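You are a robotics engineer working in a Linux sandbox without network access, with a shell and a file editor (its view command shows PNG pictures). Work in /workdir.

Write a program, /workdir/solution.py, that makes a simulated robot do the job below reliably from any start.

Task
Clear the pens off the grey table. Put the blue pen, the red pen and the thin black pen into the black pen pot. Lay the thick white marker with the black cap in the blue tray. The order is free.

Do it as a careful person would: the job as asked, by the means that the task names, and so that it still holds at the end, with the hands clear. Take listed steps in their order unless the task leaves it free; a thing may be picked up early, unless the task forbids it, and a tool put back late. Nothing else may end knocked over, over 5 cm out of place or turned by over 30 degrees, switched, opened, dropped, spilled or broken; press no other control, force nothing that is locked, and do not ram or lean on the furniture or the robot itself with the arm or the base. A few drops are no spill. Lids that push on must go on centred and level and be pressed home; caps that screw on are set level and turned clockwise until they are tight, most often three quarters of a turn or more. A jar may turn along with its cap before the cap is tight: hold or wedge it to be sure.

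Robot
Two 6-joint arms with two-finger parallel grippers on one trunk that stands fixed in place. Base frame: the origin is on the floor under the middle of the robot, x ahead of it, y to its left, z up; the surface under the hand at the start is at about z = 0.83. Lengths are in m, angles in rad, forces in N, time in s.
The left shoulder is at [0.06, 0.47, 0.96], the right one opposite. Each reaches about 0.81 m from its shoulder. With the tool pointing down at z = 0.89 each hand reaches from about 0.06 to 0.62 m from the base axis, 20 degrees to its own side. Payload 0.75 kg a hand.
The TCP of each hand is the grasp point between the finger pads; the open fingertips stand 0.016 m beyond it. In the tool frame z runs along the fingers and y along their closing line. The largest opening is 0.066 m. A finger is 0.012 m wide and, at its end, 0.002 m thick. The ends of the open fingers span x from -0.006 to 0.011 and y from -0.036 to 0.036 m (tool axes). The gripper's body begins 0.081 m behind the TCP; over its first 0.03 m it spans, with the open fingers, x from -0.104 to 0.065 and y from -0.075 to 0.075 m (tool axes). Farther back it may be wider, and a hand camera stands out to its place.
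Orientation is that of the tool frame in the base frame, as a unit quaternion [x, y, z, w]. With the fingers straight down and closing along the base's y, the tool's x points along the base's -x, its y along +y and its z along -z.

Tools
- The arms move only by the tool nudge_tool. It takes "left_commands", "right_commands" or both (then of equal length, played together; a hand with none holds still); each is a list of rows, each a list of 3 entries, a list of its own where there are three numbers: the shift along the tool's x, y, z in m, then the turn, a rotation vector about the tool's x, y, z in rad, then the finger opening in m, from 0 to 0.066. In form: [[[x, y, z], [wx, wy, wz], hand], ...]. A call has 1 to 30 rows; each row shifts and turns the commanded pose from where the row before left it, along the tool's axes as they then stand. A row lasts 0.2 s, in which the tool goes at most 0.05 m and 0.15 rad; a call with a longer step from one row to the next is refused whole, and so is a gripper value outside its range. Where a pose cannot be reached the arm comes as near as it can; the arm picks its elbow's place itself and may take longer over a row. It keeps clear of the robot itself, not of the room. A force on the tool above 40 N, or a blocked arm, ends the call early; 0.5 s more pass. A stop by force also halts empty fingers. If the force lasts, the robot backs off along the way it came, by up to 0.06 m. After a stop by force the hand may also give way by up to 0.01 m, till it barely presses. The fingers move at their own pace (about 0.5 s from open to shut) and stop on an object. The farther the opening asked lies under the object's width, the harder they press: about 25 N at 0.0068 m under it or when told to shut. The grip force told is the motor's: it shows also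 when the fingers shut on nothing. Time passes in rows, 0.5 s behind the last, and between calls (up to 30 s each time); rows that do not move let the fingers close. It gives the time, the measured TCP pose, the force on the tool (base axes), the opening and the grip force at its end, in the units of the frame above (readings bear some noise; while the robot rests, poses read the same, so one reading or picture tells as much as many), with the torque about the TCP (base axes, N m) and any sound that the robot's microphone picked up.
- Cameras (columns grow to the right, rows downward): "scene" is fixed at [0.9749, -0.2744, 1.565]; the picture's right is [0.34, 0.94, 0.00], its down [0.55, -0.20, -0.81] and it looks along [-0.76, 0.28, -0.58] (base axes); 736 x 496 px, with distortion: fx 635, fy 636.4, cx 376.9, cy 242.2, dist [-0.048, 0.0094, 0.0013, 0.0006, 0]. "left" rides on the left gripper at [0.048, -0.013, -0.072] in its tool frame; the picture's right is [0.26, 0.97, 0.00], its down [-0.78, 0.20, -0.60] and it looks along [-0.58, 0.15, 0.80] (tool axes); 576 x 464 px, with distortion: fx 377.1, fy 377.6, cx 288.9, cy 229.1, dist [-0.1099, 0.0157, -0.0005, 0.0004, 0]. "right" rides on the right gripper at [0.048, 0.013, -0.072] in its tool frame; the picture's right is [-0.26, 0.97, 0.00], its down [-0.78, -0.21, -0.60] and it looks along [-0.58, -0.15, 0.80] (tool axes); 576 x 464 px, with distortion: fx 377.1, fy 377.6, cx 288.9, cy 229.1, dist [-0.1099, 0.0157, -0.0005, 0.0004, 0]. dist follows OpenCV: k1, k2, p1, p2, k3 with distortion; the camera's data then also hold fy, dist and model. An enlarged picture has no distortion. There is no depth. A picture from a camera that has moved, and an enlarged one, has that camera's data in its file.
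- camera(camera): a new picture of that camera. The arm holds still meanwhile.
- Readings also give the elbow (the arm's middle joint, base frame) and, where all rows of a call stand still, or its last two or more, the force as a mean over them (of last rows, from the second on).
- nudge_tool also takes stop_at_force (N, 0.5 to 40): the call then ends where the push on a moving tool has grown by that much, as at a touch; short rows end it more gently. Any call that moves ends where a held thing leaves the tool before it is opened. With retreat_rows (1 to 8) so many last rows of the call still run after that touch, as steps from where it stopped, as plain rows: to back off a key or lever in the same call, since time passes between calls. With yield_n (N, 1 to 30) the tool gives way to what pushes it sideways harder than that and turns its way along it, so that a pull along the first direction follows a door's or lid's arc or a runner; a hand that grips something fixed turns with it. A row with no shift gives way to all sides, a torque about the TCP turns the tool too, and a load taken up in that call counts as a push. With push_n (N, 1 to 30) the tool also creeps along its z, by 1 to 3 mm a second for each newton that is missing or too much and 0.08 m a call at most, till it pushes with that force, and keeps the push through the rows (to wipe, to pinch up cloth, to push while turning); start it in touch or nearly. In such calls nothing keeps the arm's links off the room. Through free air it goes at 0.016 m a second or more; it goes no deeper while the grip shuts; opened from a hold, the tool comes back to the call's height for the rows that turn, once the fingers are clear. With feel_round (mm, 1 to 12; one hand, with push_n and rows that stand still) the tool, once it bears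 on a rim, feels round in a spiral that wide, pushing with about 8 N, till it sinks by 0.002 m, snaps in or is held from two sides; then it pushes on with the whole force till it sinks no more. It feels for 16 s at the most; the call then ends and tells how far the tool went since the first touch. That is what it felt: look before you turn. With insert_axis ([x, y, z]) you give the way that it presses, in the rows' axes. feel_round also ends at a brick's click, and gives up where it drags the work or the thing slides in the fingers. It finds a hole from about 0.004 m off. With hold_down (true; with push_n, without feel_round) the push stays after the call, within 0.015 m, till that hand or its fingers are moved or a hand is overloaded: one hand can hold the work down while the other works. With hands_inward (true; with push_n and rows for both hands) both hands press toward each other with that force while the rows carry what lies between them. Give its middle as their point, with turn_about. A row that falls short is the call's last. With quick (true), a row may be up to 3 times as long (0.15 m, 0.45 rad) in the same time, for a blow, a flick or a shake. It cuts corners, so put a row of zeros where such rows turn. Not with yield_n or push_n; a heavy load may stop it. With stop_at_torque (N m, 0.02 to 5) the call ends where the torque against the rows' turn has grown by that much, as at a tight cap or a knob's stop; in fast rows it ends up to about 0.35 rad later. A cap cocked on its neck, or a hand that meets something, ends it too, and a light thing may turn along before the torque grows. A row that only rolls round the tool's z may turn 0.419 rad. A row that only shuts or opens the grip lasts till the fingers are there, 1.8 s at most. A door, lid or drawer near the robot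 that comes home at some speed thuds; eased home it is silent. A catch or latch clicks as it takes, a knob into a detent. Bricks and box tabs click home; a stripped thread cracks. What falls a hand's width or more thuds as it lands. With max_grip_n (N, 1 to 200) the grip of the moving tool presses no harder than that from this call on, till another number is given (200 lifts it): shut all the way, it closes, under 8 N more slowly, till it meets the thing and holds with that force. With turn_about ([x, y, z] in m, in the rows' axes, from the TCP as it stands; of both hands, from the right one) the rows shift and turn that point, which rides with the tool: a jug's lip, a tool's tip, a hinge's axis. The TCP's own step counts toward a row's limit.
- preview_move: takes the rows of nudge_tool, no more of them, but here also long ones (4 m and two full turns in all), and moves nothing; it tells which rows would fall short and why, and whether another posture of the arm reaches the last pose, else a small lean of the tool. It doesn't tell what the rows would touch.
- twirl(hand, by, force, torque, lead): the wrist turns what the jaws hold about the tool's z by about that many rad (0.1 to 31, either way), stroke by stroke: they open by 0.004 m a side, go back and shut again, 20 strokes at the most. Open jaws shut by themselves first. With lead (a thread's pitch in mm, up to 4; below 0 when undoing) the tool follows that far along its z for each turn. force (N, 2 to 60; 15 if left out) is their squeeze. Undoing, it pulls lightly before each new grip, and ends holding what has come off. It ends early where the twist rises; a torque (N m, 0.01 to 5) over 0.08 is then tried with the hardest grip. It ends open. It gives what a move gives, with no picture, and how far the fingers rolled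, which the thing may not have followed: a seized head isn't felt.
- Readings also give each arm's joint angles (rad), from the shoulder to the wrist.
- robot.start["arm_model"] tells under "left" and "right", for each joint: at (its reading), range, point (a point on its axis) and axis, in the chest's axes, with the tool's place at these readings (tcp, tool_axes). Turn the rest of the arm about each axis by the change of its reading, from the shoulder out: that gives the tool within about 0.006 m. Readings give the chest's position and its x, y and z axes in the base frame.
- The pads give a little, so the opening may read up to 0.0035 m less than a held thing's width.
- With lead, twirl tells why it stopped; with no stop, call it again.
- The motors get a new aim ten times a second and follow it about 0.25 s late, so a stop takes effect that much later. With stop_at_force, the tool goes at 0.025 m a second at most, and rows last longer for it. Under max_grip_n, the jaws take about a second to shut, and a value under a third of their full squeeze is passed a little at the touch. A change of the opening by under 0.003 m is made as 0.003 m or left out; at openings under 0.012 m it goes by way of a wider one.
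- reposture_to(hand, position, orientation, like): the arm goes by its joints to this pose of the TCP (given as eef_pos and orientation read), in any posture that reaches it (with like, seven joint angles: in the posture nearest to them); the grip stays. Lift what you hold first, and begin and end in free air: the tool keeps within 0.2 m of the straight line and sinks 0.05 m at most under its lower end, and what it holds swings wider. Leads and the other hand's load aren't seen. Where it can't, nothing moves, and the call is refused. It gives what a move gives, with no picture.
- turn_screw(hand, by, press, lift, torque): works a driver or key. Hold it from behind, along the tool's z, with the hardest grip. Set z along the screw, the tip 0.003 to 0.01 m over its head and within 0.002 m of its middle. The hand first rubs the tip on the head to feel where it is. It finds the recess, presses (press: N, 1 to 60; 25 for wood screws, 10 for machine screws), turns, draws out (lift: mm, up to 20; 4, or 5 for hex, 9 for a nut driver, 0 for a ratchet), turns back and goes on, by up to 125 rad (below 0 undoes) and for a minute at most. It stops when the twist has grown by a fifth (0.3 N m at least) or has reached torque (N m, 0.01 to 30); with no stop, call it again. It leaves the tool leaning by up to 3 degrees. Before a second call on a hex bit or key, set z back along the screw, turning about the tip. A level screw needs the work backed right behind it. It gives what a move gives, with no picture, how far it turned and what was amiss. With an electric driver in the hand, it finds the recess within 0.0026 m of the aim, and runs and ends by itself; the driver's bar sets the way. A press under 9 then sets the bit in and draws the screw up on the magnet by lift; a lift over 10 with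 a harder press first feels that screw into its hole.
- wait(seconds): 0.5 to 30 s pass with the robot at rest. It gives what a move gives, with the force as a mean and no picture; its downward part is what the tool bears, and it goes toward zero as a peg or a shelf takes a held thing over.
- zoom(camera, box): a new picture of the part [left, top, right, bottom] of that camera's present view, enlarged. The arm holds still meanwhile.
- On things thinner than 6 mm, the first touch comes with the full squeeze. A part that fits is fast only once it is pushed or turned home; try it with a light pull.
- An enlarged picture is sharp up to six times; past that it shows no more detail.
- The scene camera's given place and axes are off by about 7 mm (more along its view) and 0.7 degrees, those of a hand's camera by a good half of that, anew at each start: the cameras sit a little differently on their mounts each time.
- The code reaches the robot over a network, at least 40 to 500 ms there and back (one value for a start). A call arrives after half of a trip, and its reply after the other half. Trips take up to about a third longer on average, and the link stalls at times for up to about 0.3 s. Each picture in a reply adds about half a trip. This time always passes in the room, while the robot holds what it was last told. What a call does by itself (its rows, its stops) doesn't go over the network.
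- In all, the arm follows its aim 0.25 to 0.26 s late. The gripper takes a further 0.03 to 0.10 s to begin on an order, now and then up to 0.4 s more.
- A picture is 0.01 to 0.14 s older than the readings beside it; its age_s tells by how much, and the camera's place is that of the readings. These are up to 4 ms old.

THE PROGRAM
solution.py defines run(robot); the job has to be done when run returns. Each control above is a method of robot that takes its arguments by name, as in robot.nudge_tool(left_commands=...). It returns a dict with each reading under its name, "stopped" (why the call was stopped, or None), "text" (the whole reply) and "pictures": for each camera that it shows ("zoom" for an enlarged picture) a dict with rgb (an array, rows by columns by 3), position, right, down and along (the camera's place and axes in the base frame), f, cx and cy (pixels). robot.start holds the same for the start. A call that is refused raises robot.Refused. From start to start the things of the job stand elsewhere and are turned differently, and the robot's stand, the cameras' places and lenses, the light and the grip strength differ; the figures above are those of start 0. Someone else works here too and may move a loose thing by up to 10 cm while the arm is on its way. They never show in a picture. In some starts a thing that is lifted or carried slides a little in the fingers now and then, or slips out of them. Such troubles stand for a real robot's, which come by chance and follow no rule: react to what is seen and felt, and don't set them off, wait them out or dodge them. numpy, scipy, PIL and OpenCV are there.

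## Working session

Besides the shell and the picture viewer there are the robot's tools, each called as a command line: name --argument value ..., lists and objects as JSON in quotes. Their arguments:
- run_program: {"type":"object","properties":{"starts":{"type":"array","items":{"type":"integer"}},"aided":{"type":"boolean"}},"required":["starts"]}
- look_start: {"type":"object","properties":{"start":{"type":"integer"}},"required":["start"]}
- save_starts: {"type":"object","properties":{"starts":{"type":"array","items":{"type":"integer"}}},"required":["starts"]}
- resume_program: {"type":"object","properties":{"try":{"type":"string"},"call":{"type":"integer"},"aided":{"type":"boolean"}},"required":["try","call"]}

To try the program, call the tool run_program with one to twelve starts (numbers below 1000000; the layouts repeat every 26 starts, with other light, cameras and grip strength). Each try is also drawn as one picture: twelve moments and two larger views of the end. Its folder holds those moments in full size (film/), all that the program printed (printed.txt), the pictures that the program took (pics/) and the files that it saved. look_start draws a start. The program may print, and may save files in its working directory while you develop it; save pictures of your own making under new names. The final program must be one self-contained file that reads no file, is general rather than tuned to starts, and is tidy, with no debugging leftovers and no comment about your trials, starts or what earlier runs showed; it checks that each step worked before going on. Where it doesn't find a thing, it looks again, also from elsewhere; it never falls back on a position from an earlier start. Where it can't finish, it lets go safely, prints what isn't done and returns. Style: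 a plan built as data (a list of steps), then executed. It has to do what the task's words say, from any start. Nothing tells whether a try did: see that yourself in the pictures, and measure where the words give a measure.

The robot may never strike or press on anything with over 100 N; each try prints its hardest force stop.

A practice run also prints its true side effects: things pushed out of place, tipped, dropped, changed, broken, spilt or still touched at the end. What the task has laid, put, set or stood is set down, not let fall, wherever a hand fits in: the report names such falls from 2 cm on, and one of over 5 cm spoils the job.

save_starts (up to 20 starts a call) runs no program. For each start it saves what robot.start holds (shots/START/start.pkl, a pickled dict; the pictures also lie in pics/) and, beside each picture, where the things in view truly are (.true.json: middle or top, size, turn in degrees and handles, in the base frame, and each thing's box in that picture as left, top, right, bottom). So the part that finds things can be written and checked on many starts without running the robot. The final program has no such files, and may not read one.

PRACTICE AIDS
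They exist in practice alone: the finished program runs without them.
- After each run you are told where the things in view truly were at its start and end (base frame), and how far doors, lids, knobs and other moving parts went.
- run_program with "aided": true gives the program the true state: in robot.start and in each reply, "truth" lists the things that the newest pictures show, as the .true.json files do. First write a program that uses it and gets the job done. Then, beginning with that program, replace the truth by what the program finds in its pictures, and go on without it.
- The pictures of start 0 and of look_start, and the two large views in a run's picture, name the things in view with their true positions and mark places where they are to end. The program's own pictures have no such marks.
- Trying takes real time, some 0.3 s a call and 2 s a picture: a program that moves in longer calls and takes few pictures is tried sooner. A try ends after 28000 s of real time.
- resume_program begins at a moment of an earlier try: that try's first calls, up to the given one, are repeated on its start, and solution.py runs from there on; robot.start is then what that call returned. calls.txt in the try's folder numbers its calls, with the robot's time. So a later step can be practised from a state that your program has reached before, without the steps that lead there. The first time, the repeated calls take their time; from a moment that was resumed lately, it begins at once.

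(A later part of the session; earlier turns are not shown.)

```bash
cd /workdir && cat src/f_plan.py src/g_job.py src/log.py
```

```text
# ---------------------------------------------------------------- choosing poses

PINCH = np.array([0.005, 0.0, 0.0125])  # Where the fingertips hold a stick, in the tool frame.
CAMERA = {"left": np.array([0.048, -0.013, -0.072]), "right": np.array([0.048, 0.013, -0.072])}
SIGHT = {"left": np.array([-0.47, 0.13, 0.873]), "right": np.array([-0.47, -0.13, 0.873])}
PEN_HIGH, PEN_HOVER = TABLE_Z + 0.21, TABLE_Z + 0.145  # Heights of a held pen's tip over the pot.


@dataclass
class Grasp:
    """A way to take a stick. The fingers slant toward the azimuth, where the stick's middle lies at
    the distance reach; they may also be rolled round the stick."""
    stick: Stick
    side: str
    azimuth: float
    tilt: float
    roll: float
    reach: float
    opening: float

    def along(self):
        """The stick's direction away from the hand."""
        return self.stick.direction * np.sign(self.stick.direction @ heading(self.azimuth))

    def pose(self):
        along = self.along()
        axes = spin(along * self.roll) @ tool_axes(bearing(along), self.tilt)
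        return self.stick.centre - self.reach * along - axes @ PINCH, axes


def held_point(tilt, distance):
    """The point of a held stick at a distance from the pinch, in the tool frame."""
    return PINCH + np.multiply.outer(distance, [-np.cos(tilt), 0.0, np.sin(tilt)])


def upright_axes(side, pot, tilt):
    """The easiest way to hold a pen over and in the pot: its cost and the tool's axes. The pen's top
    leans away from the hand if it can, so that it falls clear of the fingers."""
    options = []
    for turn, lean in product((-75, -60, -45, -30, -15, 15, 30, 45, 60, 75), (8, 0, -10, -20)):
        pointing = bearing(pot - SHOULDER[side]) + turn * DEGREE
        axes = tool_axes(pointing + np.pi, tilt + (lean - 90) * DEGREE)
        cost = max(strain(side, at_height(pot, z) - axes @ held_point(tilt, 0.114), axes)
                   for z in (TABLE_Z, PEN_HIGH))
        options.append((cost + abs(lean - 8) / 20 + 0.3 * (1 - np.cos(pointing)), axes))
    return min(options, key=lambda option: option[0])


def level_axes(side, tray, tilt):
    """The easiest way to hold the marker along the tray: its cost and the tool's axes."""
    options = []
    for end, turn in product((0, np.pi), (0, 15, -15, 30, -30, 45, -45)):
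        axes = tool_axes(tray.yaw + end + turn * DEGREE, tilt)
        cost = max(strain(side, tray.centre + UP * z - axes @ PINCH, axes) for z in (0.01, 0.16))
        options.append((cost + abs(turn) / 40, axes))
    return min(options, key=lambda option: option[0])


def choose_grasp(table, stick, failed, favoured=None):
    """The grasp that is easiest to reach and to deliver from, and keeps clear of the neighbours."""
    if stick.kind == MARKER:
        tilts, reaches, openings = (15, 5, 25, 35), (0.0, 0.015, -0.015), (0.048, 0.034)
    else:
        tilts, reaches, openings = (35, 25, 15), (0.043, 0.033), (0.04, 0.028, 0.02)
    neighbours = table.low_things(but=stick.kind)
    best, lowest = None, np.inf
    for side, tilt in product(SHOULDER, tilts):
        delivery, _ = (level_axes(side, table.tray, tilt * DEGREE) if stick.kind == MARKER
                       else upright_axes(side, table.pot, tilt * DEGREE))
        for end, roll, reach, opening in product((0, np.pi), (0, 10, -10), reaches, openings):
            grasp = Grasp(stick, side, bearing(stick.direction) + end, tilt * DEGREE, roll * DEGREE, reach, opening)
            cost = (delivery + abs(tilt - tilts[0]) / 20 + abs(roll) / 10 + 50 * abs(reach - reaches[0])
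                    + 30 * (openings[0] - opening))
            cost += sum(1.0 + 0.7 * (other.tilt == grasp.tilt) for other in failed
                        if other.stick.lies_like(stick, 0.03) and alike(other, grasp))
            cost += 0.6 * (favoured is not None and not alike(favoured, grasp))
            tcp, axes = grasp.pose()
            if cost < lowest:
                cost += strain(side, tcp, axes) + 0.3 * strain(side, tcp - 0.09 * axes[:, 2], axes)
            if cost < lowest:
                way = np.vstack([hand_balls(tcp - back * axes[:, 2], axes, opening) for back in (0, 0.03, 0.09)])
                swept = np.vstack([way] + [hand_balls(tcp, axes, opening * share) for share in (0.3, 0.65)])
                cost += 3 * shortfall(table.gap(way), 0.03) + 2 * shortfall(gap_between(swept, neighbours), 0.008)
                cost += min(shortfall((tcp + axes @ PINCH)[0] - (table.edge or 0.2) + 0.01, 0.025), 1.5)
            if cost < lowest:
                best, lowest = grasp, cost
    if best is None:
        raise Trouble(f"the {stick.kind.name} is out of reach")
    return best


def alike(grasp, other):
    return grasp.side == other.side and np.cos(grasp.azimuth - other.azimuth) > 0.7


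def choose_vantage(side, point, distance, facing, hindrance):
    """A pose from which the hand's camera sees the point from above, facing that way if it can.
    hindrance gives the further cost of a posture."""
    best, lowest = None, np.inf
    for turn, tilt, farther in product(sorted(range(-165, 181, 15), key=abs), (10, 0, 20, 30), (0.0, 0.06)):
        axes = tool_axes(facing + turn * DEGREE, tilt * DEGREE)
        tcp = point - axes @ (SIGHT[side] * (distance + farther) + CAMERA[side])
        cost = abs(turn) / 60 + abs(tilt - 10) / 25 + 10 * farther
        if cost < lowest:
            cost += strain(side, tcp, axes)
        if cost < lowest:
            cost += hindrance(inverse(side, tcp, axes))
        if cost < lowest:
            best, lowest = (tcp, axes), cost
    if best is None:
        raise Trouble(f"the {side} hand can't get a view")
    return best


# ---------------------------------------------------------------- the job

class Job:
    """The moves of the task. Each raises Trouble where its own check fails."""

    def __init__(self, robot):
        self.robot = robot
        self.arms = {side: Arm(robot, side) for side in SHOULDER}
        left, right = self.arms.values()
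        left.partner, right.partner = right, left
        self.table = Table(robot, self.arms)
        self.held = None  # The grasp by which a stick is being held.
        self.failed_grasps = []

    # ---- getting about

    def gap(self, arm, joints):
        """How far a posture keeps from everything: the things, the table and the other arm."""
        balls = arm_balls(arm.side, joints, arm.opening, arm.load)
        return min(self.table.gap(balls[:-10]), self.table.gap_to_pot(balls[-10:]),
                   np.min(balls[:, 2] - balls[:, 3]) - TABLE_Z - TRAY_HEIGHT,
                   gap_between(balls, arm.partner.balls()) - 0.02)

    def travel(self, arm, tcp, axes):
        goal = inverse(arm.side, tcp, axes, slack=0.1)
        if goal is None:
            raise Trouble(f"the {arm.side} arm can't reach there")
        arm.swing(route(arm.posture(), goal, lambda joints: self.gap(arm, joints)))

    def park(self, *arms):
        for arm in arms or self.arms.values():
            place = np.array([0.28, 1.05 * SHOULDER[arm.side][1], 1.12])
            if length(arm.aim[0] - place) > 0.001:
                self.travel(arm, place, tool_axes(0.0, 0.0))

    def point_camera(self, arm, point, distance, facing, hindrance=lambda balls: 0.0):
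        arm.opening = FULL_OPENING
        self.travel(arm, *choose_vantage(
            arm.side, point, distance, facing,
            lambda joints: (5 * shortfall(self.gap(arm, joints), 0.035)
                            + hindrance(arm_balls(arm.side, joints, arm.opening)))))

    # ---- finding and taking

    def search(self, kind):
        """Find a stick, and the pot and the tray: by the scene camera, else by the hands' cameras.
        Also tells whether the scene camera found it."""
        table = self.table
        self.park()
        last = table.sticks.get(kind)
        found = table.survey("scene").get(kind)
        by_scene = found is not None
        middle = (table.edge or 0.25) + 0.15
        spots = [np.array([middle, y, TABLE_Z]) for y in (0.3, -0.28, 0.0)]
        spots = [spot for spot in (last and last.centre, table.pot) if spot is not None] + spots
        for turn, spot in product((0.0, np.pi / 2), spots):
            if found and table.tray and table.pot is not None:
                return found, by_scene
            arm = self.arms["left" if spot[1] > 0 else "right"]
            self.park(arm.partner)
            facing = bearing(table.scene.origin - spot) + turn
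            self.point_camera(arm, at_height(spot, TABLE_Z), 0.4, facing)
            seen = table.survey(arm.side)
            found = found or seen.get(kind)
        raise Trouble(f"the {kind.name} or its place was not found")

    def look_closely(self, kind):
        """Find the stick, look at it with the hand that will take it, and return the grasp."""
        table = self.table
        stick, by_scene = self.search(kind)
        grasp = choose_grasp(table, stick, self.failed_grasps)
        for _ in range(4):
            arm, known = self.arms[grasp.side], [table.pot, table.tray, *table.sticks.values()]
            self.park(arm.partner)
            self.point_camera(arm, stick.centre, 0.23, grasp.azimuth)
            close = table.survey(arm.side).get(kind)
            if close is None:
                table.ghosts.append(stick)
                self.failed_grasps.append(grasp)
                raise Trouble(f"the {kind.name} is not where it was seen")
            if by_scene:
                table.calibrate(stick, close, known)
            former, grasp = grasp, choose_grasp(table, close, self.failed_grasps, favoured=grasp)
            if alike(former, grasp) and length(close.centre - stick.centre) < 0.05:
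                break
            stick, by_scene = close, False
        return grasp

    def take(self, kind):
        grasp = self.look_closely(kind)
        self.failed_grasps.append(grasp)
        arm = self.arms[grasp.side]
        self.park(arm.partner)
        arm.opening = grasp.opening
        tcp, axes = grasp.pose()
        self.travel(arm, tcp - 0.09 * axes[:, 2], axes)
        for _ in range(3):
            arm.line(tcp - 0.03 * axes[:, 2], axes)
            grasp.stick = self.table.track(arm, grasp.stick) or self.lost(kind)
            tcp, _ = grasp.pose()
            tcp = tcp + (axes - arm.axes) @ PINCH
            arm.shift(tcp + 0.016 * UP - arm.tcp)
            arm.shift(tcp + 0.009 * UP - arm.tcp)
            arm.feel_down(tcp[2])
            arm.shift((0.011 if kind == MARKER else 0.004) * UP)
            grasp.stick = self.table.track(arm, grasp.stick) or grasp.stick
            offset = grasp.stick.centre - arm.tcp - arm.axes @ PINCH
            grasp_reach, aside = offset @ grasp.along(), offset @ np.cross(UP, grasp.along())
            if abs(aside) < grasp.opening / 2 - kind.radius - 0.002 and abs(grasp_reach - grasp.reach) < 0.014:
                break
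        else:
            raise Trouble(f"the fingers don't get round the {kind.name}")
        arm.set_fingers(0.0)
        if not 1.2 * kind.radius < arm.width < 2 * kind.radius + 0.004:
            arm.set_fingers(grasp.opening)
            raise Trouble(f"the fingers missed the {kind.name}")
        grasp.reach, self.held = grasp_reach, grasp
        along = grasp.reach + np.linspace(-0.5, 0.5, 15) * kind.length
        arm.load = np.column_stack([held_point(grasp.tilt, along), np.full(15, kind.radius + 0.003)])
        arm.line(tcp - 0.03 * axes[:, 2] + 0.05 * UP)
        self.check_hold()
        self.failed_grasps.pop()
        del self.table.sticks[kind]

    def lost(self, kind):
        raise Trouble(f"the {kind.name} is no longer in front of the fingers")

    def check_hold(self):
        arm, kind = self.arms[self.held.side], self.held.stick.kind
        if arm.width < 0.7 * kind.radius:
            self.held = arm.load = None
            raise Trouble(f"the {kind.name} slipped out of the fingers")

    def let_go(self, opening):
        arm = self.arms[self.held.side]
        self.held = arm.load = None
        arm.set_fingers(opening)

    def set_down(self, tcp, axes):
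        """Lower the held stick until it lies at this pose of the hand, and let go of it."""
        arm, opening = self.arms[self.held.side], self.held.opening
        arm.line(tcp + 0.02 * UP, axes)
        arm.shift(tcp + 0.008 * UP - arm.tcp)
        arm.feel_down(tcp[2], margin=0.009)
        arm.shift(0.005 * UP)
        self.let_go(opening)
        arm.shift(0.02 * UP)
        arm.rise(0.08)

    def deliver(self, delivery):
        """Bring the held stick to its place; begin again from above as long as it is still held."""
        for _ in range(3):
            try:
                return delivery(self.arms[self.held.side])
            except Trouble as trouble:
                if not self.held:
                    raise
                self.check_hold()
                print(f"Trying again: {trouble}.")
                self.clear_hands()
        raise Trouble(f"the {self.held.stick.kind.name} could not be brought to its place")

    # ---- the marker

    def lay_marker(self):
        self.take(MARKER)
        self.deliver(self.lay_in_tray)
        marker, _ = self.search(MARKER)
        if self.table.tray.room(marker.balls()[:, :3]) < MARKER_RADIUS:
            raise Trouble("the marker does not lie in the tray")
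        self.table.placed.add(MARKER)

    def lay_in_tray(self, arm):
        table, grasp = self.table, self.held

        def pose():
            _, axes = level_axes(arm.side, table.tray, grasp.tilt)
            resting = at_height(table.tray.centre, TABLE_Z + TRAY_FLOOR + MARKER_RADIUS)
            return resting - axes @ held_point(grasp.tilt, grasp.reach), axes

        tcp, axes = pose()
        self.travel(arm, tcp + 0.15 * UP, axes)
        from_afar = fit_tray(table.view("scene"))
        table.tray = fit_tray(table.view(arm.side)) or from_afar or table.tray
        tcp, axes = pose()
        self.travel(arm, tcp + 0.045 * UP, axes)
        now = fit_tray(table.view("scene"))
        if now and from_afar and length(now.centre - from_afar.centre) > 0.02:
            table.tray = now
            raise Trouble("the tray has been moved")
        self.check_hold()
        self.set_down(tcp, axes)

    # ---- the pens

    def pot_pen(self, kind):
        self.take(kind)
        self.deliver(self.stand_in_pot)
        self.table.placed.add(kind)

    def watch_pot(self, observer, before=None):
        """Views of the pot, each shifted so that the pot stands where it is taken to be."""
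        table, shown = self.table, []
        views = table.pot_views(observer.side)
        for index, view in enumerate(views):
            if before:
                view.note_change(before[index])
            pot = fit_pot(view, table.pot)
            if pot is not None:
                shown.append((view, pot))
        if not shown:
            table.survey("scene", [MARKER])
            raise Trouble("the pot is not to be seen")
        if all(length((pot - table.pot)[:2]) > 0.04 for _, pot in shown):
            table.pot = at_height(shown[-1][1], TABLE_Z)
            raise Trouble("the pot has been moved")
        for view, pot in shown:
            view.origin = view.origin + table.pot - pot
        return [view for view, pot in shown if length((pot - table.pot)[:2]) <= 0.04]

    def stand_in_pot(self, arm):
        table, grasp, observer = self.table, self.held, arm.partner
        _, axes = upright_axes(arm.side, table.pot, grasp.tilt)
        tip = held_point(grasp.tilt, grasp.reach + PEN_LENGTH / 2)
        upward = axes @ unit(PINCH - tip)

        def tcp_for(z):
            """The TCP that brings the tip to this height, on a way down along the pen's own lean."""
            return at_height(table.pot, z) + upward * [1, 1, 0] * (z - TABLE_Z - POT_HEIGHT) * 0.7 - axes @ tip

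        self.park(observer)
        self.travel(arm, tcp_for(PEN_HIGH), axes)
        lowered = np.vstack([arm.balls() - [0, 0, drop, 0] for drop in (0.1, 0.2)])
        sight = np.column_stack([np.linspace(at_height(table.pot, PEN_HOVER), table.scene.origin, 30),
                                 np.full(30, 0.03)])
        self.point_camera(observer, table.pot + 0.1 * UP, 0.4, bearing(-axes[:, 2]),
                          lambda balls: (5 * shortfall(gap_between(balls, lowered), 0.06)
                                         + 0.7 * (gap_between(balls, sight) < 0)))
        self.robot.wait(seconds=0.5)
        before = table.pot_views(observer.side)
        arm.line(tcp_for(PEN_HOVER), step=0.015)
        self.check_hold()
        expected = arm.tcp + arm.axes @ tip
        seen = fit_hanging_pen(self.watch_pot(observer, before), expected, upward)
        if seen is None:
            raise Trouble("the held pen is not where it should hang")
        error = seen - (arm.aim[0] + axes @ tip)
        arm.line(tcp_for(PEN_HOVER) - error * [1, 1, 0])
        for height in (0.115, 0.09, 0.065, 0.04, 0.025, 0.015, 0.009, 0.003, -0.003, -0.009):
            arm.line(tcp_for(TABLE_Z + height) - error, step=0.012)
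            if arm.lag() > 0.012:
                break
        if height > 0.04:
            raise Trouble("the pen doesn't go into the pot")
        arm.shift(0.004 * UP)
        self.check_hold()
        self.let_go(0.026)
        arm.shift(0.02 * UP - 0.07 * axes[:, 2])
        arm.rise(0.05)
        if max(leaning_pen_score(view, table.pot) for view in self.watch_pot(observer, before)) < 0.5:
            raise Trouble("the pen is not seen standing in the pot")

    # ---- keeping order

    def clear_hands(self):
        """Raise the hands, with what they hold, above all that stands on the table."""
        for arm in self.arms.values():
            balls = arm.balls()[:-10]
            lacking = TABLE_Z + 0.15 - np.min(balls[:, 2] - balls[:, 3])
            if lacking > 0:
                arm.rise(lacking + 0.01)

    def recover(self):
        """After trouble: lay what is held back where it was taken, and get the hands out of the way."""
        for _ in range(3):
            try:
                if self.held:
                    self.check_hold()
                self.clear_hands()
                if self.held:
                    arm, (tcp, axes) = self.arms[self.held.side], self.held.pose()
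                    self.failed_grasps.append(self.held)
                    self.park(arm.partner)
                    self.travel(arm, tcp + 0.06 * UP, axes)
                    self.set_down(tcp, axes)
                return self.park()
            except (Trouble, self.robot.Refused) as trouble:
                print(f"While clearing the hands: {trouble}.")

    def review(self):
        """Look over the table with the hands clear, and strike off what is not in its place after all."""
        table = self.table
        self.park()
        seen = table.survey("scene", [MARKER, *PENS])
        for kind, stick in seen.items():
            in_tray = kind == MARKER and table.tray and table.tray.room(stick.balls()[:, :3]) > MARKER_RADIUS
            if stick.score > 0.6 and not in_tray:
                table.placed.discard(kind)


@dataclass
class Step:
    text: str
    kind: Kind
    action: Callable


def make_plan(job):
    """The marker first; then the pens, the nearest to the pot first, while that is still empty."""
    table = job.table

    def distance(kind):
        known = kind in table.sticks and table.pot is not None
        return length(table.sticks[kind].centre - table.pot) if known else np.inf

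    return [Step("lay the marker in the blue tray", MARKER, job.lay_marker)] + [
        Step(f"put the {kind.name} into the pen pot", kind, lambda kind=kind: job.pot_pen(kind))
        for kind in sorted(PENS, key=distance)]


def run(robot):
    job = Job(robot)

    def attempt(text, action):
        try:
            action()
        except (Trouble, robot.Refused) as trouble:
            print(f"Could not {text}: {trouble}.")
            job.recover()

    attempt("look over the table", job.review)
    plan = pending = make_plan(job)
    for _ in range(6):
        for step in pending:
            attempt(step.text, step.action)
        attempt("look over the table", job.review)
        pending = [step for step in plan if step.kind not in job.table.placed]
        if not pending:
            break
    print("Not done: " + "; ".join(step.text for step in pending) + "." if pending else "Done.")

# ---- development only
import pickle, traceback, sys, functools, time
_out=open('trace.txt','w'); _print=print; _spy=None
def T(*a):
    _print('[%3d %5.1f]'%(len(_spy.log)-1,_spy.state['time_s']),*a,file=_out,flush=True)
def print(*a): T('>>>',*a); _print(*a)
def mm(x): return np.round(np.asarray(x)*1000).astype(int).tolist()
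class Spy:
    def __init__(s,robot):
        s._r=robot; s.start=robot.start; s.Refused=robot.Refused; s.log=[]; s.state={}
        s.keep('start',{},robot.start)
    def keep(s,name,kw,r):
        if 'left_eef_pos' in r: s.state={k:v for k,v in r.items() if k not in('pictures','text','truth','arm_model')}
        pics={c:{**p,'rgb':cv2.imencode('.png',p['rgb'])[1]} for c,p in r.get('pictures',{}).items()}
        f=sys._getframe(); names=[]
        while f: names.append(f.f_code.co_name); f=f.f_back
        tag='/'.join(n for n in names[::-1] if n in vars(Job) and n[0]!='_' or n in('track','survey','feel_down'))
        s.log.append(dict(name=name,tag=tag,kw={k:v for k,v in kw.items() if 'commands' not in k},state=s.state,pictures=pics,truth=r.get('truth'),text=r.get('text','')))
        for line in r.get('text','').split('\n'):
            if name=='nudge_tool' and not line.startswith(('stops so','time_s','left','right','chest')): T('     text:',line[:200])
    def __getattr__(s,name):
        f=getattr(s._r,name)
        def call(**kw):
            r=f(**kw); s.keep(name,kw,r); return r
        return call
def wrap(owner,name,show):
    f=owner[name] if isinstance(owner,dict) else getattr(owner,name)
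    def g(*a,**k):
        r=f(*a,**k); T(name,show(r,*a,**k)); return r
    owner.__setitem__(name,g) if isinstance(owner,dict) else setattr(owner,name,g)
def S(s): return 'None' if s is None else '%s %s %.0f %.2f'%(s.kind.name[:4],mm(s.centre),np.degrees(bearing(s.direction)),s.score)
def keepstate(t): _spy.log[-1]['table']=dict(pot=t.pot,edge=t.edge,tray=t.tray and (t.tray.centre,t.tray.yaw),sticks={k.name:(s.centre,s.direction,s.score) for k,s in t.sticks.items()},placed=[k.name for k in t.placed],mounts=dict(t.mounts),scene_error=t.scene_error)
wrap(Table,'survey',lambda r,t,c,*a:(keepstate(t),'%s | %s | pot %s tray %s edge %s'%(c,' | '.join(S(s) for s in r.values()),t.pot is not None and mm(t.pot),t.tray and mm(t.tray.centre[:2]),t.edge and mm(t.edge)))[1])
def _tr(r,t,arm,s):
    keepstate(t); _spy.log[-1]['prior']=(s.kind.name,s.centre,s.direction)
    if r is None: return 'LOST'
    o=r.centre-arm.tcp-arm.axes@PINCH; d=r.direction*np.sign(r.direction@-arm.axes[:,0]); n=o-(o@d)*d
    return '%s moved %s reach %d aside %d below %d'%(S(r),mm(r.centre-s.centre),mm(o@d),mm(o@np.cross(UP,d)),mm(-n[2]))
wrap(Table,'track',_tr)
wrap(Table,'calibrate',lambda r,t,*a:mm(t.scene_error))
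wrap(globals(),'choose_grasp',lambda g,*a,**k:'%s az %.0f tilt %.0f roll %.0f reach %d open %d'%(g.side,np.degrees(g.azimuth),np.degrees(g.tilt),np.degrees(g.roll),mm(g.reach),mm(g.opening)))
wrap(globals(),'fit_hanging_pen',lambda r,v,tip,d:'%d views, expected %s off %s'%(len(v),mm(tip),r is not None and mm(r-tip)))
wrap(globals(),'leaning_pen_score',lambda r,*a:'%.2f'%r)
wrap(Arm,'set_fingers',lambda r,a,o:'%d -> %.1f F %s'%(mm(o),a.width*1000,_spy.state[a.side+'_wrist_force']))
wrap(Arm,'feel_down',lambda r,a,e,**k:'dz %.1f lag %.1f F %s'%((a.tcp[2]-e)*1000,a.lag()*1000,_spy.state[a.side+'_wrist_force']))
_lg=Job.let_go
def _letgo(j,o):
    a=j.arms[j.held.side]; T('let_go at',mm(a.tcp),'lag %.1f'%(a.lag()*1000),_spy.state[a.side+'_wrist_force'],'pot',mm(j.table.pot)); _lg(j,o)
Job.let_go=_letgo
_run=run
def run(robot):
    global _spy
    _spy=Spy(robot)
    try: _run(_spy)
    except Exception: print(traceback.format_exc())
    finally: T('end'); _print('calls',len(_spy.log),'time',_spy.state['time_s']); pickle.dump(_spy.log,open('log.pkl','wb'))
```

```bash
cd /workdir && cat src/d_see.py
```

```text
# ---------------------------------------------------------------- pictures

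SEARCH_AREA = ((0.15, 0.68), (-0.68, 0.56))
UNKNOWN = 0.3  # Evidence runs up to 1 for a full match; what is hidden counts this much.


class View:
    """A picture without distortion, as maps of features that are NaN where the view is blocked."""

    def __init__(self, picture):
        self.origin = np.array(picture["position"], float)
        self.axes = np.column_stack([picture["right"], picture["down"], picture["along"]])
        self.focal, self.middle = picture["f"], np.array([picture["cx"] + 20, picture["cy"] + 20])
        lens = np.array([[self.focal, 0, picture["cx"]],
                         [0, picture.get("fy", self.focal), picture["cy"]], [0, 0, 1]], float)
        pinhole = np.array([[self.focal, 0, self.middle[0]], [0, self.focal, self.middle[1]], [0, 0, 1]])
        rows, columns = picture["rgb"].shape[:2]
        maps = cv2.initUndistortRectifyMap(lens, np.array(picture.get("dist", np.zeros(5)), float), None,
                                           pinhole, (columns + 40, rows + 40), cv2.CV_32FC1)
        smooth = cv2.GaussianBlur(picture["rgb"].astype(np.float32), (0, 0), 0.6)
        self.colour = np.log(cv2.remap(smooth, *maps, cv2.INTER_LINEAR, borderValue=(np.nan,) * 3) + 10)
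        red, green, blue = self.colour.transpose(2, 0, 1)
        most, least = self.colour.max(2), self.colour.min(2)
        self.maps = {"red": red - np.maximum(green, blue), "blue": blue - red,
                     "white": least, "black": 0.5 * least - 1.5 * most}

    def pixels(self, points):
        seen = (points - self.origin).astype(np.float32) @ self.axes.astype(np.float32)
        return seen[..., :2] * (self.focal / np.maximum(seen[..., 2:], 1e-3)) + self.middle.astype(np.float32)

    def sample(self, feature, points):
        where = np.clip(self.pixels(points).reshape(-1, 2), -9, 9999).astype(np.float32)
        block = np.resize(where, (len(where) // 1024 + 1, 1024, 2))
        values = cv2.remap(self.maps[feature], block, None, cv2.INTER_LINEAR, borderValue=np.nan)
        return values.ravel()[:len(where)].reshape(points.shape[:-1])

    def evidence(self, feature, contrast, inside, outside):
        """How far the feature is stronger at the inside points than at the outside points."""
        step = (self.sample(feature, inside) - self.sample(feature, outside)) / contrast
        return np.nan_to_num(np.tanh(1.5 * np.maximum(step, -0.2)), nan=UNKNOWN)

    def stands_out(self, feature, contrast, lines, inner, outer):
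        """The evidence for a band along each line: stronger than the ground on both its sides."""
        sides = [self.evidence(feature, contrast, lines + side * inner, lines + side * outer) for side in (1, -1)]
        return (0.7 * np.minimum(*sides) + 0.3 * np.maximum(*sides)).mean(1)

    def grain(self, points):
        """The width of a pixel at these points."""
        return np.linalg.norm(points - self.origin, axis=-1) / self.focal

    def hide(self, points, margin, features=None):
        """Block out the convex hull of the points, and a margin of pixels round it."""
        points = points[(points - self.origin) @ self.axes[:, 2] > 0.015]
        if len(points) > 2:
            hull = cv2.convexHull(np.clip(self.pixels(points), -5000, 5000).astype(np.int32))
            mask = np.zeros(self.colour.shape[:2], np.uint8)
            cv2.fillConvexPoly(mask, hull, 1)
            cv2.polylines(mask, [hull], True, 1, 2 * margin + 1)
            for feature in features or self.maps:
                self.maps[feature][mask > 0] = np.nan

    def hide_balls(self, balls, margin=4):
        ring = circle(12)[:, :2] @ self.axes[:, :2].T
        for *centre, radius in balls:
            if (centre - self.origin) @ self.axes[:, 2] > radius:
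                self.hide(centre + ring * radius, margin)

    def note_change(self, before):
        """Add a map of what has changed since an earlier view from nearly the same place."""
        earlier = np.nan_to_num(before.colour + np.nanmedian((self.colour - before.colour)[::4, ::4], (0, 1)))
        window = np.ones((3, 3), np.uint8)
        change = np.maximum(self.colour - cv2.dilate(earlier, window), cv2.erode(earlier, window) - self.colour)
        blocked = np.isnan(self.maps["white"])
        self.maps["change"] = np.where(blocked, np.nan, change.max(2).clip(0)).astype(np.float32)


def table_grid(spacing, z):
    x, y = np.meshgrid(*(np.arange(low, high, spacing) for low, high in SEARCH_AREA))
    return np.column_stack([x.ravel(), y.ravel(), np.full(x.size, z)])


def climb(score, starts, spread, rounds=9, keep=10, children=40):
    """The best parameters near the starts, by random steps that shrink as the match is tightened."""
    chance = np.random.default_rng(0)
    best = np.atleast_2d(starts)
    for turn in range(rounds):
        steps = chance.normal(size=(keep * children, len(spread))) * spread * 0.72 ** turn
        cloud = np.vstack([best, np.resize(best, steps.shape) + steps])
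        values = score(cloud, max(0.0, 1 - turn / (rounds - 4)))
        best = cloud[np.argsort(-values)[:keep]]
    return best[0], float(values.max())


def distinct(places, values, count, apart):
    """Indices of the best few places that lie apart."""
    chosen, values = [], values.copy()
    while len(chosen) < count and np.isfinite(values).any():
        chosen.append(np.argmax(values))
        values[np.linalg.norm((places - places[chosen[-1]])[:, :2], axis=1) < apart] = -np.inf
    return chosen


def finger_corners(opening, side):
    """Corners of a finger's end, of its root and of its carrier in the tool frame."""
    return np.array([[x, side * (opening / 2 + y), z]
                     for z, xs, ys in ((0.0145, (-0.001, 0.0075), (0.0, 0.004)),
                                       (-0.045, (-0.019, 0.0195), (0.005, 0.03)),
                                       (-0.06, (-0.022, 0.022), (0.005, 0.03)))
                     for x in xs for y in ys])


def camera_offset(view, arm):
    """How far a hand's camera sits from its stated place, from the outline of the open fingers."""
    edges, outward = [], []
    for side in (1, -1):
        corners = finger_corners(arm.width, side)
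        for first, normal in ((0, [-1, -side, 0]), (3, [1, side, 0])):
            edges += [corners[first] + (corners[first + 4] - corners[first]) * share
                      for share in np.linspace(0.03, 0.4, 10)]
            outward += [normal] * 10
    edges, outward = arm.tcp + np.array(edges) @ arm.axes.T, np.array(outward) @ arm.axes.T

    def score(offsets, slack):
        points, reach = edges - (offsets @ view.axes.T)[:, None], outward * (0.0004 + 0.0015 * slack)
        return (view.evidence("black", 0.6, points - reach, points + reach).mean(1)
                - 0.01 * np.sum((offsets / 0.003) ** 2, axis=1))

    offset, value = climb(score, np.zeros(3), np.full(3, 0.002))
    return arm.axes.T @ view.axes @ offset, value


# ---------------------------------------------------------------- finding pens and the marker

@dataclass(frozen=True)
class Kind:
    """A kind of stick. Places along it count from its middle toward the point or the cap."""
    name: str
    length: float
    radius: float
    sections: tuple  # The barrel and the black part, each as (feature, full contrast, from, to).
    steps: tuple  # The barrel's feature ends sharply: (full contrast, at this place, and at this).


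def pen_kind(colour, contrast, last_step):
    return Kind(f"{colour} pen", PEN_LENGTH, PEN_RADIUS,
                ((colour, contrast, -0.060, 0.019), ("black", 0.45, 0.023, 0.053)),
                (contrast, -0.0625, last_step))


RED_PEN, BLUE_PEN = pen_kind("red", 0.5, 0.021), pen_kind("blue", 0.5, 0.021)
BLACK_PEN = pen_kind("black", 0.45, 0.056)
MARKER = Kind("marker", MARKER_LENGTH, MARKER_RADIUS,
              (("white", 0.3, -0.058, 0.016), ("black", 0.6, 0.022, 0.064)), (1.0, -0.061, 0.019))
PENS = (RED_PEN, BLUE_PEN, BLACK_PEN)


@dataclass
class Stick:
    """A pen or the marker where it was seen."""
    kind: Kind
    centre: np.ndarray
    direction: np.ndarray
    score: float = 0.0

    def balls(self):
        along = np.linspace(-0.5, 0.5, 25)[:, None] * (self.kind.length - 2 * self.kind.radius)
        return np.column_stack([self.centre + along * self.direction, np.full(25, self.kind.radius)])

    def lies_like(self, other, within):
        return length((self.centre - other.centre)[:2]) < within and abs(self.direction @ other.direction) > 0.985


def stick_score(view, kind, centres, directions, slack, spacing=0.004):
    """How well the picture shows such a stick at each pose: each section stands out from both
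    its sides, the barrel ends where it should, and nothing of the sort goes on beyond the ends."""
    across = unit(np.cross(directions, centres - view.origin))
    facing = np.cross(directions, across) * kind.radius
    margin = (np.maximum(1.2 * view.grain(centres), 0.0012) + slack * 0.003)[:, None, None]
    inner = across[:, None] * np.maximum(kind.radius - margin, 0.2 * kind.radius)
    outer = across[:, None] * (kind.radius + 1.4 * margin)

    def axis(places, lift=0.0):
        return (centres + lift * facing)[:, None] + np.asarray(places)[:, None] * directions[:, None]

    barrel, black = (view.stands_out(feature, contrast, axis(np.linspace(a, b, int((b - a) / spacing) + 2)),
                                     inner, outer) for feature, contrast, a, b in kind.sections)
    steps, overrun = [], []
    for way, place, (feature, contrast, _, _) in zip((-1, 1), kind.steps[1:], kind.sections):
        line = axis([place] * 6, 0.9) + across[:, None] * kind.radius * np.resize([-0.45, 0, 0.45], (6, 1))
        reach = way * directions[:, None] * (margin * np.repeat([1, 2], 3)[:, None] + slack * 0.002)
        steps.append(view.evidence(kind.sections[0][0], kind.steps[0], line - reach, line + reach).mean(1))
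        beyond = axis(way * (kind.length / 2 + np.array([0.008, 0.016, 0.024]) + slack * 0.006))
        overrun.append(np.maximum(view.stands_out(feature, contrast, beyond, inner, outer) - UNKNOWN, 0))
    return (0.35 * barrel + 0.15 * black + 0.15 * np.minimum(barrel, black)
            + 0.2 * np.mean(steps, 0) + 0.15 * np.min(steps, 0) - 0.4 * np.sum(overrun, 0))


def doubt(view, kind, centres, directions):
    """What speaks against a stick at each pose: ground round it that isn't plain and, for a black
    one seen from afar, a bearing straight from the camera, as the grooves of upright posts have."""
    half = kind.length / 2
    spots = [(along, side * (kind.radius + gap)) for along in np.linspace(-half, half, 7)
             for side in (1, -1) for gap in (0.011, 0.015, 0.02, 0.026)]
    spots += [(end * (half + gap), side) for end in (1, -1) for gap in (0.012, 0.025)
              for side in np.linspace(-0.016, 0.016, 9)]
    along, side = np.array(spots).T[..., None]
    points = centres[:, None] + along * directions[:, None] + side * np.cross(directions, UP)[:, None]
    shade = view.sample("blue" if kind == BLUE_PEN else "black", points)
    usual = np.sort(shade, axis=1)[np.arange(len(shade)), np.isfinite(shade).sum(1) // 2 - 1]
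    clutter = np.nan_to_num(np.clip(np.abs(shade - usual[:, None]) / 0.15 - 1, 0, 1), nan=0.1).mean(1)
    if kind != BLACK_PEN or view.origin[2] < TABLE_Z + 0.3:
        return 0.7 * clutter
    skew = np.cross(unit((centres - view.origin) * [1, 1, 0]), directions)[:, 2]
    return 1.2 * clutter + 0.3 * np.exp(-(skew / 0.14) ** 4)


def stick_guesses(view, kind):
    """The likeliest rough poses of such a stick on the table."""
    cells = table_grid(0.012, TABLE_Z + kind.radius)
    cells = cells[np.linalg.norm(cells - view.origin, axis=1) < 3 * (view.origin[2] - TABLE_Z)]
    grid = cells[:, None] + np.array(list(product(range(4), range(4), [0]))) * 0.003
    ring = circle(8)[:, :2] @ view.axes[:, :2].T * (2.2 * kind.radius)
    centres = []
    for feature, contrast, a, b in kind.sections:
        steps = view.sample(feature, grid)[..., None] - view.sample(feature, grid[..., None, :] + ring)
        strength = np.sort(np.clip(np.nan_to_num(steps / contrast), 0, 2))[..., 2:6].mean(2)
        centres += [grid[cell, strength[cell].argmax()] - circle(40) * (a + b) / 2
                    for cell in np.argsort(-strength.max(1))[:400] if strength[cell].max() > 0.2]
    if not centres:
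        return []
    centres, directions = np.vstack(centres), np.tile(circle(40), (len(centres), 1))
    values = stick_score(view, kind, centres, directions, 1, 0.014) - doubt(view, kind, centres, directions)
    return [Stick(kind, centres[index], directions[index])
            for index in distinct(centres + 0.05 * directions, values, 8, 0.02)]


def fit_stick(view, guess, hand=None, trust=0.0):
    """The stick near a guess, to which trust holds it. For a hand's camera, hand is the TCP: the
    table's height is known there within some millimetres, and its slope within some degrees."""
    kind, yaw = guess.kind, bearing(guess.direction)
    level = TABLE_Z + kind.radius
    frame = np.array([heading(yaw), heading(yaw + np.pi / 2)])

    def poses(values):
        turn, stretch, slope = values[:, 2:].T
        centres = at_height(guess.centre, level) + values[:, :2] @ frame
        directions = heading(yaw + turn) * np.cos(slope)[:, None] + UP * np.sin(slope)[:, None]
        return view.origin + (centres - view.origin) * (1 + stretch[:, None]), directions

    def score(values, slack):
        centres, directions = poses(values)
        match = stick_score(view, kind, centres, directions, slack)
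        if hand is None:
            return match
        along = np.sum(((hand - centres) * directions)[:, :2], axis=1).clip(-0.07, 0.07)
        nearest = centres + directions * along[:, None]
        play = 0.005 + 0.05 * np.linalg.norm((nearest - hand)[:, :2], axis=1)
        strayed = np.column_stack([(centres - guess.centre) @ frame.T / [0.008, 0.012], values[:, 2] / 0.07])
        return match - 0.015 * (((nearest[:, 2] - level) / play) ** 2 + (values[:, 4] / 0.06) ** 2
                                + trust * np.sum(strayed ** 2, axis=1))

    loose = 0 if hand is None else 1
    best, value = climb(score, np.zeros(5), np.array([0.006, 0.006, 0.07, 0.04 * loose, 0.04 * loose]),
                        rounds=9 + 3 * loose)
    centres, directions = poses(best[None])
    return Stick(kind, centres[0], directions[0], value)


def stick_candidates(view, kind, hand=None):
    sticks = [fit_stick(view, guess, hand) for guess in stick_guesses(view, kind)]
    for stick in sticks:
        stick.score -= doubt(view, kind, stick.centre[None], stick.direction[None])[0]
    return sticks


# ---------------------------------------------------------------- finding the table, the pot and the tray

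def front_edge(view, low, high):
    """Points along the table's front edge, where it turns bright between these x, or None."""
    y = np.linspace(*SEARCH_AREA[1], 100)

    def line(values):
        return np.stack(np.broadcast_arrays(values[:, :1] + values[:, 1:] * y, y, TABLE_Z), -1)

    def score(values, slack):
        reach = np.array([0.004 + 0.002 * slack, 0, 0])
        step = view.sample("white", line(values) + reach) - view.sample("white", line(values) - reach)
        return np.nansum(np.clip(step, -0.5, 0.5), axis=1) / (0.5 * np.isfinite(step).sum(1) + 3)

    guesses = np.array(list(product(np.arange(low, high, 0.003), np.linspace(-0.1, 0.1, 15))))
    best, value = climb(score, guesses[np.argmax(score(guesses, 1))], np.array([0.002, 0.01]))
    return line(best[None])[0] if value > 0.45 else None


def pot_score(view, feet, slack):
    """How well the picture shows the pot standing on each of these points."""
    toward = view.origin - feet
    azimuth = np.arctan2(toward[:, 1], toward[:, 0])[:, None]
    graze = np.arccos(np.minimum(POT_RADIUS / np.linalg.norm(toward[:, :2], axis=1), 0.9))[:, None]
    margin = (np.maximum(1.5 * view.grain(feet), 0.0012) + slack * 0.006)[:, None, None]
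    fan, ladder = np.linspace(-1, 1, 11), np.linspace(0.1, 0.9, 6) * POT_HEIGHT

    def edge(angles, heights, inside, outside, contrast=0.5):
        radial, axis = heading(angles), feet[:, None] + UP * np.asarray(heights)[..., None]
        return view.evidence("black", contrast, axis + radial * (POT_RADIUS + inside),
                             axis + radial * (POT_RADIUS + outside)).mean(1)

    foot = edge(azimuth + fan * graze, 0.0, -1.5 * margin, 1.5 * margin)
    walls = [edge(azimuth + side * graze + 0 * ladder, ladder, -margin, margin) for side in (1, -1)]
    far_rim = edge(azimuth + np.pi + fan * 1.3, POT_HEIGHT, -0.002 - 1.5 * margin, 1.5 * margin)
    mouth = edge(azimuth + fan * 1.2, POT_HEIGHT, -0.002 - 1.5 * margin, -0.001, contrast=0.3)
    lip = edge(azimuth + np.pi + fan * 1.3, POT_HEIGHT, -0.002 - 1.5 * margin, -0.001, contrast=0.3)
    return 0.3 * foot + 0.15 * np.sum(walls, 0) + 0.2 * np.maximum(far_rim, lip) + 0.2 * mouth


def fit_pot(view, near=None, reach=0.13):
    """The middle of the pot's foot, anywhere or near a given place, or None if it isn't shown."""
    grid = table_grid(0.008, TABLE_Z)
    if near is not None:
        grid = grid[np.linalg.norm((grid - near)[:, :2], axis=1) < reach]

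    def feet(values):
        places = np.column_stack([values[:, :2], np.full(len(values), TABLE_Z)])
        return view.origin + (places - view.origin) * (1 + values[:, 2:])

    def score(values, slack):
        return pot_score(view, feet(values), slack) - 0.01 * ((feet(values)[:, 2] - TABLE_Z) / 0.01) ** 2

    fits = [climb(score, [*guess[:2], 0], np.array([0.005, 0.005, 0.015]))
            for guess in grid[distinct(grid, pot_score(view, grid, 1), 4, 0.02)]]
    best, value = max(fits, key=lambda fit: fit[1], default=(None, 0))
    return feet(best[None])[0] if value > 0.55 else None


@dataclass
class Tray:
    centre: np.ndarray
    yaw: float  # Of its long side.

    def room(self, points):
        """How far all the points lie inside its walls."""
        within = np.abs((points - self.centre) @ spin(UP * self.yaw))[:, :2]
        return np.min([TRAY_LENGTH / 2, TRAY_WIDTH / 2] - within)

    def balls(self):
        """Balls along its walls."""
        corners = np.array([[1, 1], [1, -1], [-1, -1], [-1, 1], [1, 1]]) * [TRAY_LENGTH / 2, TRAY_WIDTH / 2]
        walls = np.vstack([np.linspace(a, b, 22) for a, b in zip(corners, corners[1:])])
        points = self.centre + walls @ spin(UP * self.yaw).T[:2] + UP * (TRAY_HEIGHT - 0.006)
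        return np.column_stack([points, np.full(len(points), 0.006)])


def tray_score(view, poses, slack):
    """How well the picture shows the blue tray at each pose (x, y, yaw of its long side)."""
    centres = poses * [1, 1, 0] + UP * TABLE_Z
    margin = (np.maximum(2 * view.grain(centres), 0.005) + slack * 0.014)[:, None, None]
    edges = []
    for quarter in range(4):
        out, along = (heading(poses[:, 2] + turns * np.pi / 2)[:, None] for turns in (quarter, quarter + 1))
        depth, breadth = (TRAY_WIDTH, TRAY_LENGTH) if quarter % 2 else (TRAY_LENGTH, TRAY_WIDTH)
        edge = centres[:, None] + out * depth / 2 + along * breadth * np.linspace(-0.42, 0.42, 8)[:, None]
        edge = edge + UP * TRAY_HEIGHT * (np.sum((edge - view.origin) * out, axis=2, keepdims=True) > 0)
        edges.append(view.evidence("blue", 0.4, edge - out * margin, edge + out * margin).mean(1))
    return np.mean(edges, 0)


def fit_tray(view):
    """The blue tray, or None if it isn't shown."""
    grid = table_grid(0.015, TABLE_Z)
    blue = np.nan_to_num(view.sample("blue", grid), nan=np.inf)
    grid = grid[blue > np.percentile(np.append(blue[np.isfinite(blue)], 0), 20) + 0.2]
    guesses = np.array([[x, y, yaw] for x, y, _ in grid for yaw in np.arange(15) * np.pi / 15] + [[0.0] * 3])
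    fits = [climb(lambda poses, slack: tray_score(view, poses, slack), guess, np.array([0.01, 0.01, 0.1]))
            for guess in guesses[distinct(guesses, tray_score(view, guesses, 1), 3, 0.03)]]
    best, value = max(fits, key=lambda fit: fit[1])
    return Tray(at_height(best, TABLE_Z), best[2]) if value > 0.55 else None


# ---------------------------------------------------------------- a pen over the pot

def newcomer_score(view, starts, directions, places, slack):
    """How well something as thin as a pen has come into the view at these places along each line."""
    across = unit(np.cross(directions, starts - view.origin))[:, None] * PEN_RADIUS
    return view.stands_out("change", 0.25, starts[:, None] + places[:, None] * directions[:, None],
                           0.4 * across, (1.6 + slack) * across)


def fit_hanging_pen(views, tip, direction):
    """The lower tip of a pen that has just been lowered, near where it is expected, or None."""
    first = unit(np.cross(direction, [1.0, 0.0, 0.0]))
    sideways = np.array([first, np.cross(direction, first)])
    spread = np.array([0.02, 0.02, 0.011, 0.12, 0.12])

    def matches(values, slack):
        line = tip + values[:, :3], unit(direction + values[:, 3:] @ sideways)
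        return np.array([newcomer_score(view, *line, np.linspace(0.014, 0.06, 10), slack)
                         - 0.5 * newcomer_score(view, *line, np.linspace(-0.03, 0.0, 6), slack) for view in views])

    def score(values, slack):
        return matches(values, slack).sum(0) - 0.02 * np.sum((values / spread) ** 2, axis=1)

    guesses = np.random.default_rng(0).normal(size=(8000, 5)) * spread
    best, _ = climb(score, guesses[np.argsort(-score(guesses, 1))[:10]], 0.4 * spread, rounds=11)
    return tip + best[:3] if matches(best[None], 0).max() > 0.5 else None


def leaning_pen_score(view, pot):
    """How well the view shows that a pen has come to lean on the pot's rim."""
    top, skew = (grid.ravel() for grid in np.meshgrid(np.arange(72) * np.pi / 36, np.linspace(-1.3, 1.3, 13)))
    rims = pot + heading(top) * (POT_RADIUS - 0.008) + UP * POT_HEIGHT
    feet = pot - heading(top + skew) * (POT_RADIUS - 0.006) + UP * POT_FLOOR
    return newcomer_score(view, rims, unit(rims - feet), np.linspace(-0.012, 0.022, 8), 0.3).max()
```

```bash
cd /workdir && cat src/e_table.py; cat touch.py ins.py lg.py; ls runs
```

```text
# ---------------------------------------------------------------- what is known of the table

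class Table:
    """Where the things were last seen, and the pictures that tell it."""

    def __init__(self, robot, arms):
        self.robot, self.arms = robot, arms
        self.scene = View(robot.start["pictures"]["scene"])
        self.scene_error = np.zeros(3)
        self.mounts = {side: (np.zeros(3), 0.0) for side in arms}
        self.pot = self.tray = self.edge = None
        self.sticks = {}
        self.placed = set()
        self.ghosts = []  # Sticks that a closer look did not bear out.

    def view(self, camera):
        """A new picture with the arms blocked out."""
        view = View(self.robot.camera(camera=camera)["pictures"][camera])
        if camera == "scene":
            view.origin += self.scene_error
        else:
            arm = self.arms[camera]
            if arm.width > 0.03 and self.mounts[camera][1] < 0.9:
                self.mounts[camera] = max(self.mounts[camera], camera_offset(view, arm), key=lambda fit: fit[1])
            view.origin += arm.axes @ self.mounts[camera][0]
            for side in (1, -1):
                view.hide(arm.tcp + finger_corners(arm.width, side) @ arm.axes.T, 6)
            if arm.load is not None:
                view.hide_balls(np.column_stack([arm.tcp + arm.load[:, :3] @ arm.axes.T, arm.load[:, 3]]))
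        return self.without_arms(view, but=camera)

    def without_arms(self, view, but=None):
        for arm in self.arms.values():
            if arm.side != but:
                view.hide_balls(arm_balls(arm.side, arm.joints, arm.opening))
        return view

    def pot_views(self, side):
        """Pictures of the pot and the room above it, by that hand's camera and by the scene camera."""
        views = [self.view(side)]
        room = self.pot + np.vstack([circle(8) * 0.13, circle(8) * 0.07 + UP * 0.26])
        corners = self.scene.pixels(room) - 20
        rows, columns = np.array(self.scene.colour.shape[:2]) - 40
        box = np.clip([*corners.min(0), *corners.max(0)], 0, [columns, rows] * 2).astype(int)
        if min(box[2:] - box[:2]) > 60:
            enlarged = View(self.robot.zoom(camera="scene", box=box.tolist())["pictures"]["zoom"])
            enlarged.origin += self.scene_error
            views.append(self.without_arms(enlarged))
        return views

    def survey(self, camera, kinds=None):
        """Take a picture and note all that it shows. Returns the sticks seen, by kind."""
        view = self.view(camera)
        hand = self.arms[camera].tcp if camera in self.arms else None
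        pot = tray = None
        if hand is None or self.pot is None or length((self.pot - hand)[:2]) < 0.25:
            pot = fit_pot(view, None if hand is None else self.pot)
        if hand is None or self.tray is None or length((self.tray.centre - hand)[:2]) < 0.25:
            tray = fit_tray(view)
        edge = front_edge(view, *((0.15, 0.4) if self.edge is None else (self.edge - 0.04, self.edge + 0.04)))
        if edge is not None and (hand is None or self.edge is None):
            self.edge = edge[:, 0].mean()
        self.hide_surroundings(view, self.pot if pot is None else pot, edge)
        seen = {}
        for kind in kinds or [kind for kind in (MARKER, *PENS) if kind == MARKER or kind not in self.placed]:
            sticks = stick_candidates(view, kind, hand)
            for stick, ghost in product(sticks, self.ghosts):
                stick.score -= 0.2 * (ghost.kind == kind and ghost.lies_like(stick, 0.04))
            best = max(sticks, key=lambda stick: stick.score, default=None)
            if best and best.score > 0.45:
                seen[kind] = best
                view.hide_balls(best.balls() + [0, 0, 0, 0.002], 1)
        self.pot = self.pot if pot is None else pot
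        self.tray = tray or self.tray
        self.sticks.update(seen)
        return seen

    def hide_surroundings(self, view, pot, edge):
        """Block out the pot with what stands in it, and the dark ground in front of the table."""
        if pot is not None:
            view.hide(np.vstack([pot + circle(16) * 0.042 + UP * z for z in (0, POT_HEIGHT)]), 1)
            if self.placed - {MARKER}:
                view.hide(np.vstack([pot + circle(16) * 0.042 + UP * POT_HEIGHT,
                                     pot + circle(16) * 0.065 + UP * 0.135]), 1)
        if edge is None and self.edge is not None:
            edge = np.linspace(*([self.edge - 0.02, y, TABLE_Z] for y in SEARCH_AREA[1]), 100)
        if edge is not None:
            view.hide(np.vstack([edge - [depth, 0, 0] for depth in np.arange(0, 0.3, 0.02)]), 2, ["black"])

    def track(self, arm, stick):
        """The stick as the hand's camera shows it now, near where it was, or None."""
        view = self.view(arm.side)
        self.hide_surroundings(view, self.pot, None)
        found = fit_stick(view, stick, arm.tcp, trust=1.0)
        return found if found.score > 0.4 else None

    def calibrate(self, rough, close, unchanged):
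        """Learn the scene camera's error from a stick that it showed and a hand then saw from close by.
        The pot and the tray are moved by it as far as they are still as the scene camera showed them."""
        error = (close.centre - rough.centre) * [1, 1, 0]
        if close.lies_like(rough, 0.045) and length(self.scene_error + error) < 0.045:
            self.scene_error = self.scene_error + error
            if any(self.pot is thing for thing in unchanged):
                self.pot = self.pot + error
            for thing in (self.tray, *self.sticks.values()):
                if any(thing is other for other in unchanged):
                    thing.centre = thing.centre + error

    def gap(self, balls):
        """How far the balls of a hand keep from the pot, the arms' bases and what stands behind the table."""
        back = 0.62 if self.edge is None else max(0.62, self.edge + TABLE_DEPTH - 0.02)
        gaps = [back - np.max(balls[:, 0] + balls[:, 3]), self.gap_to_pot(balls)]
        return min(gaps + [gap_to_cylinder(balls, shoulder, 0.085, 1.02) for shoulder in SHOULDER.values()])

    def gap_to_pot(self, balls):
        if self.pot is None:
            return np.min(balls[:, 2] - balls[:, 3]) - TABLE_Z - POT_HEIGHT
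        if self.placed - {MARKER}:
            return gap_to_cylinder(balls, self.pot, POT_RADIUS + 0.012, TABLE_Z + 0.135)
        return gap_to_cylinder(balls, self.pot, POT_RADIUS, TABLE_Z + POT_HEIGHT)

    def low_things(self, but):
        """Balls that cover the tray's walls and all sticks but one."""
        things = [stick for kind, stick in self.sticks.items() if kind != but] + [self.tray]
        return np.vstack([thing.balls() for thing in things if thing] + [[0.0, 0.0, 0.0, 0.0]])

import sys,glob,pickle,numpy as np
for d in sorted(glob.glob(f'runs/{int(sys.argv[1]):03d}_*')):
    L=pickle.load(open(d+'/log.pkl','rb')); i=0
    while i<len(L):
        if 'feel_down' in L[i]['tag']:
            j=i
            while 'feel_down' in L[j]['tag']: j+=1
            h=min(('left','right'),key=lambda h:L[i]['state'][h+'_eef_pos'][2]); E=[e for e in L[i-1:j+3] if e['name']=='nudge_tool']
            p=L[j]['state'][h+'_eef_pos']; z0=L[j-1]['state'][h+'_eef_pos'][2]
            print(d[-3:],i,h[0],'r%.2f'%np.hypot(p[0]-.06,abs(p[1]-(.47 if h=='left' else -.47))),' '.join(('%.1f/%.0f' if 'feel' in e['tag'] else '(%.1f/%.0f)')%((e['state'][h+'_eef_pos'][2]-z0)*1000,e['state'][h+'_wrist_force'][2]) for e in E))
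            i=j
        i+=1
import sys,glob,pickle,numpy as np
for d in sorted(glob.glob(f'runs/{int(sys.argv[1]):03d}_*')):
    L=pickle.load(open(d+'/log.pkl','rb'))
    for i,e in enumerate(L):
        if e['tag'].endswith('stand_in_pot/let_go'):
            j=i
            while L[j]['name']=='nudge_tool': j-=1
            h=min(('left','right'),key=lambda h:e['state'][h+'_eef_pos'][2]); z0=L[i-1]['state'][h+'_eef_pos'][2]
            T=[t for x in L[j-1:j+1] for t in (x['truth'] or []) if t['name']=='pen' and t['centre'][2]>.97]
            tip=T[0]['foot_top_z'][0]-L[j]['state'][h+'_eef_pos'][2] if T else np.nan
            print(d[-3:],i,h[0],' '.join('%.0f/%.0f'%((x['state'][h+'_eef_pos'][2]+tip-.833)*1000,x['state'][h+'_wrist_force'][2]) for x in L[j:i+1]))
import pickle,cv2,numpy as np,glob
def log(run,start="*"):
    L=pickle.load(open(glob.glob(f'runs/{int(run):03d}_start{start}/log.pkl')[0],'rb'))
    return L
def pic(e,c=None):
    c=c or next(iter(e['pictures'])); p=dict(e['pictures'][c]); p['rgb']=cv2.imdecode(p['rgb'],1); return p
def show(run,idx,cols=4,w=380,start="*"):
    from sheet import sheet
    L=log(run,start); ims=[]
    for i in idx:
        im=pic(L[i])['rgb'][:,:,::-1].copy(); cv2.putText(im,f"{i} {L[i]['tag']}",(5,22),0,.8,(0,255,255),2); ims.append(im)
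    sheet(ims,'tmp/s.png',cols,w)
003_start0
004_start0
005_start0
006_start0
007_start10
007_start13
007_start17
007_start23
008_start0
008_start10
```

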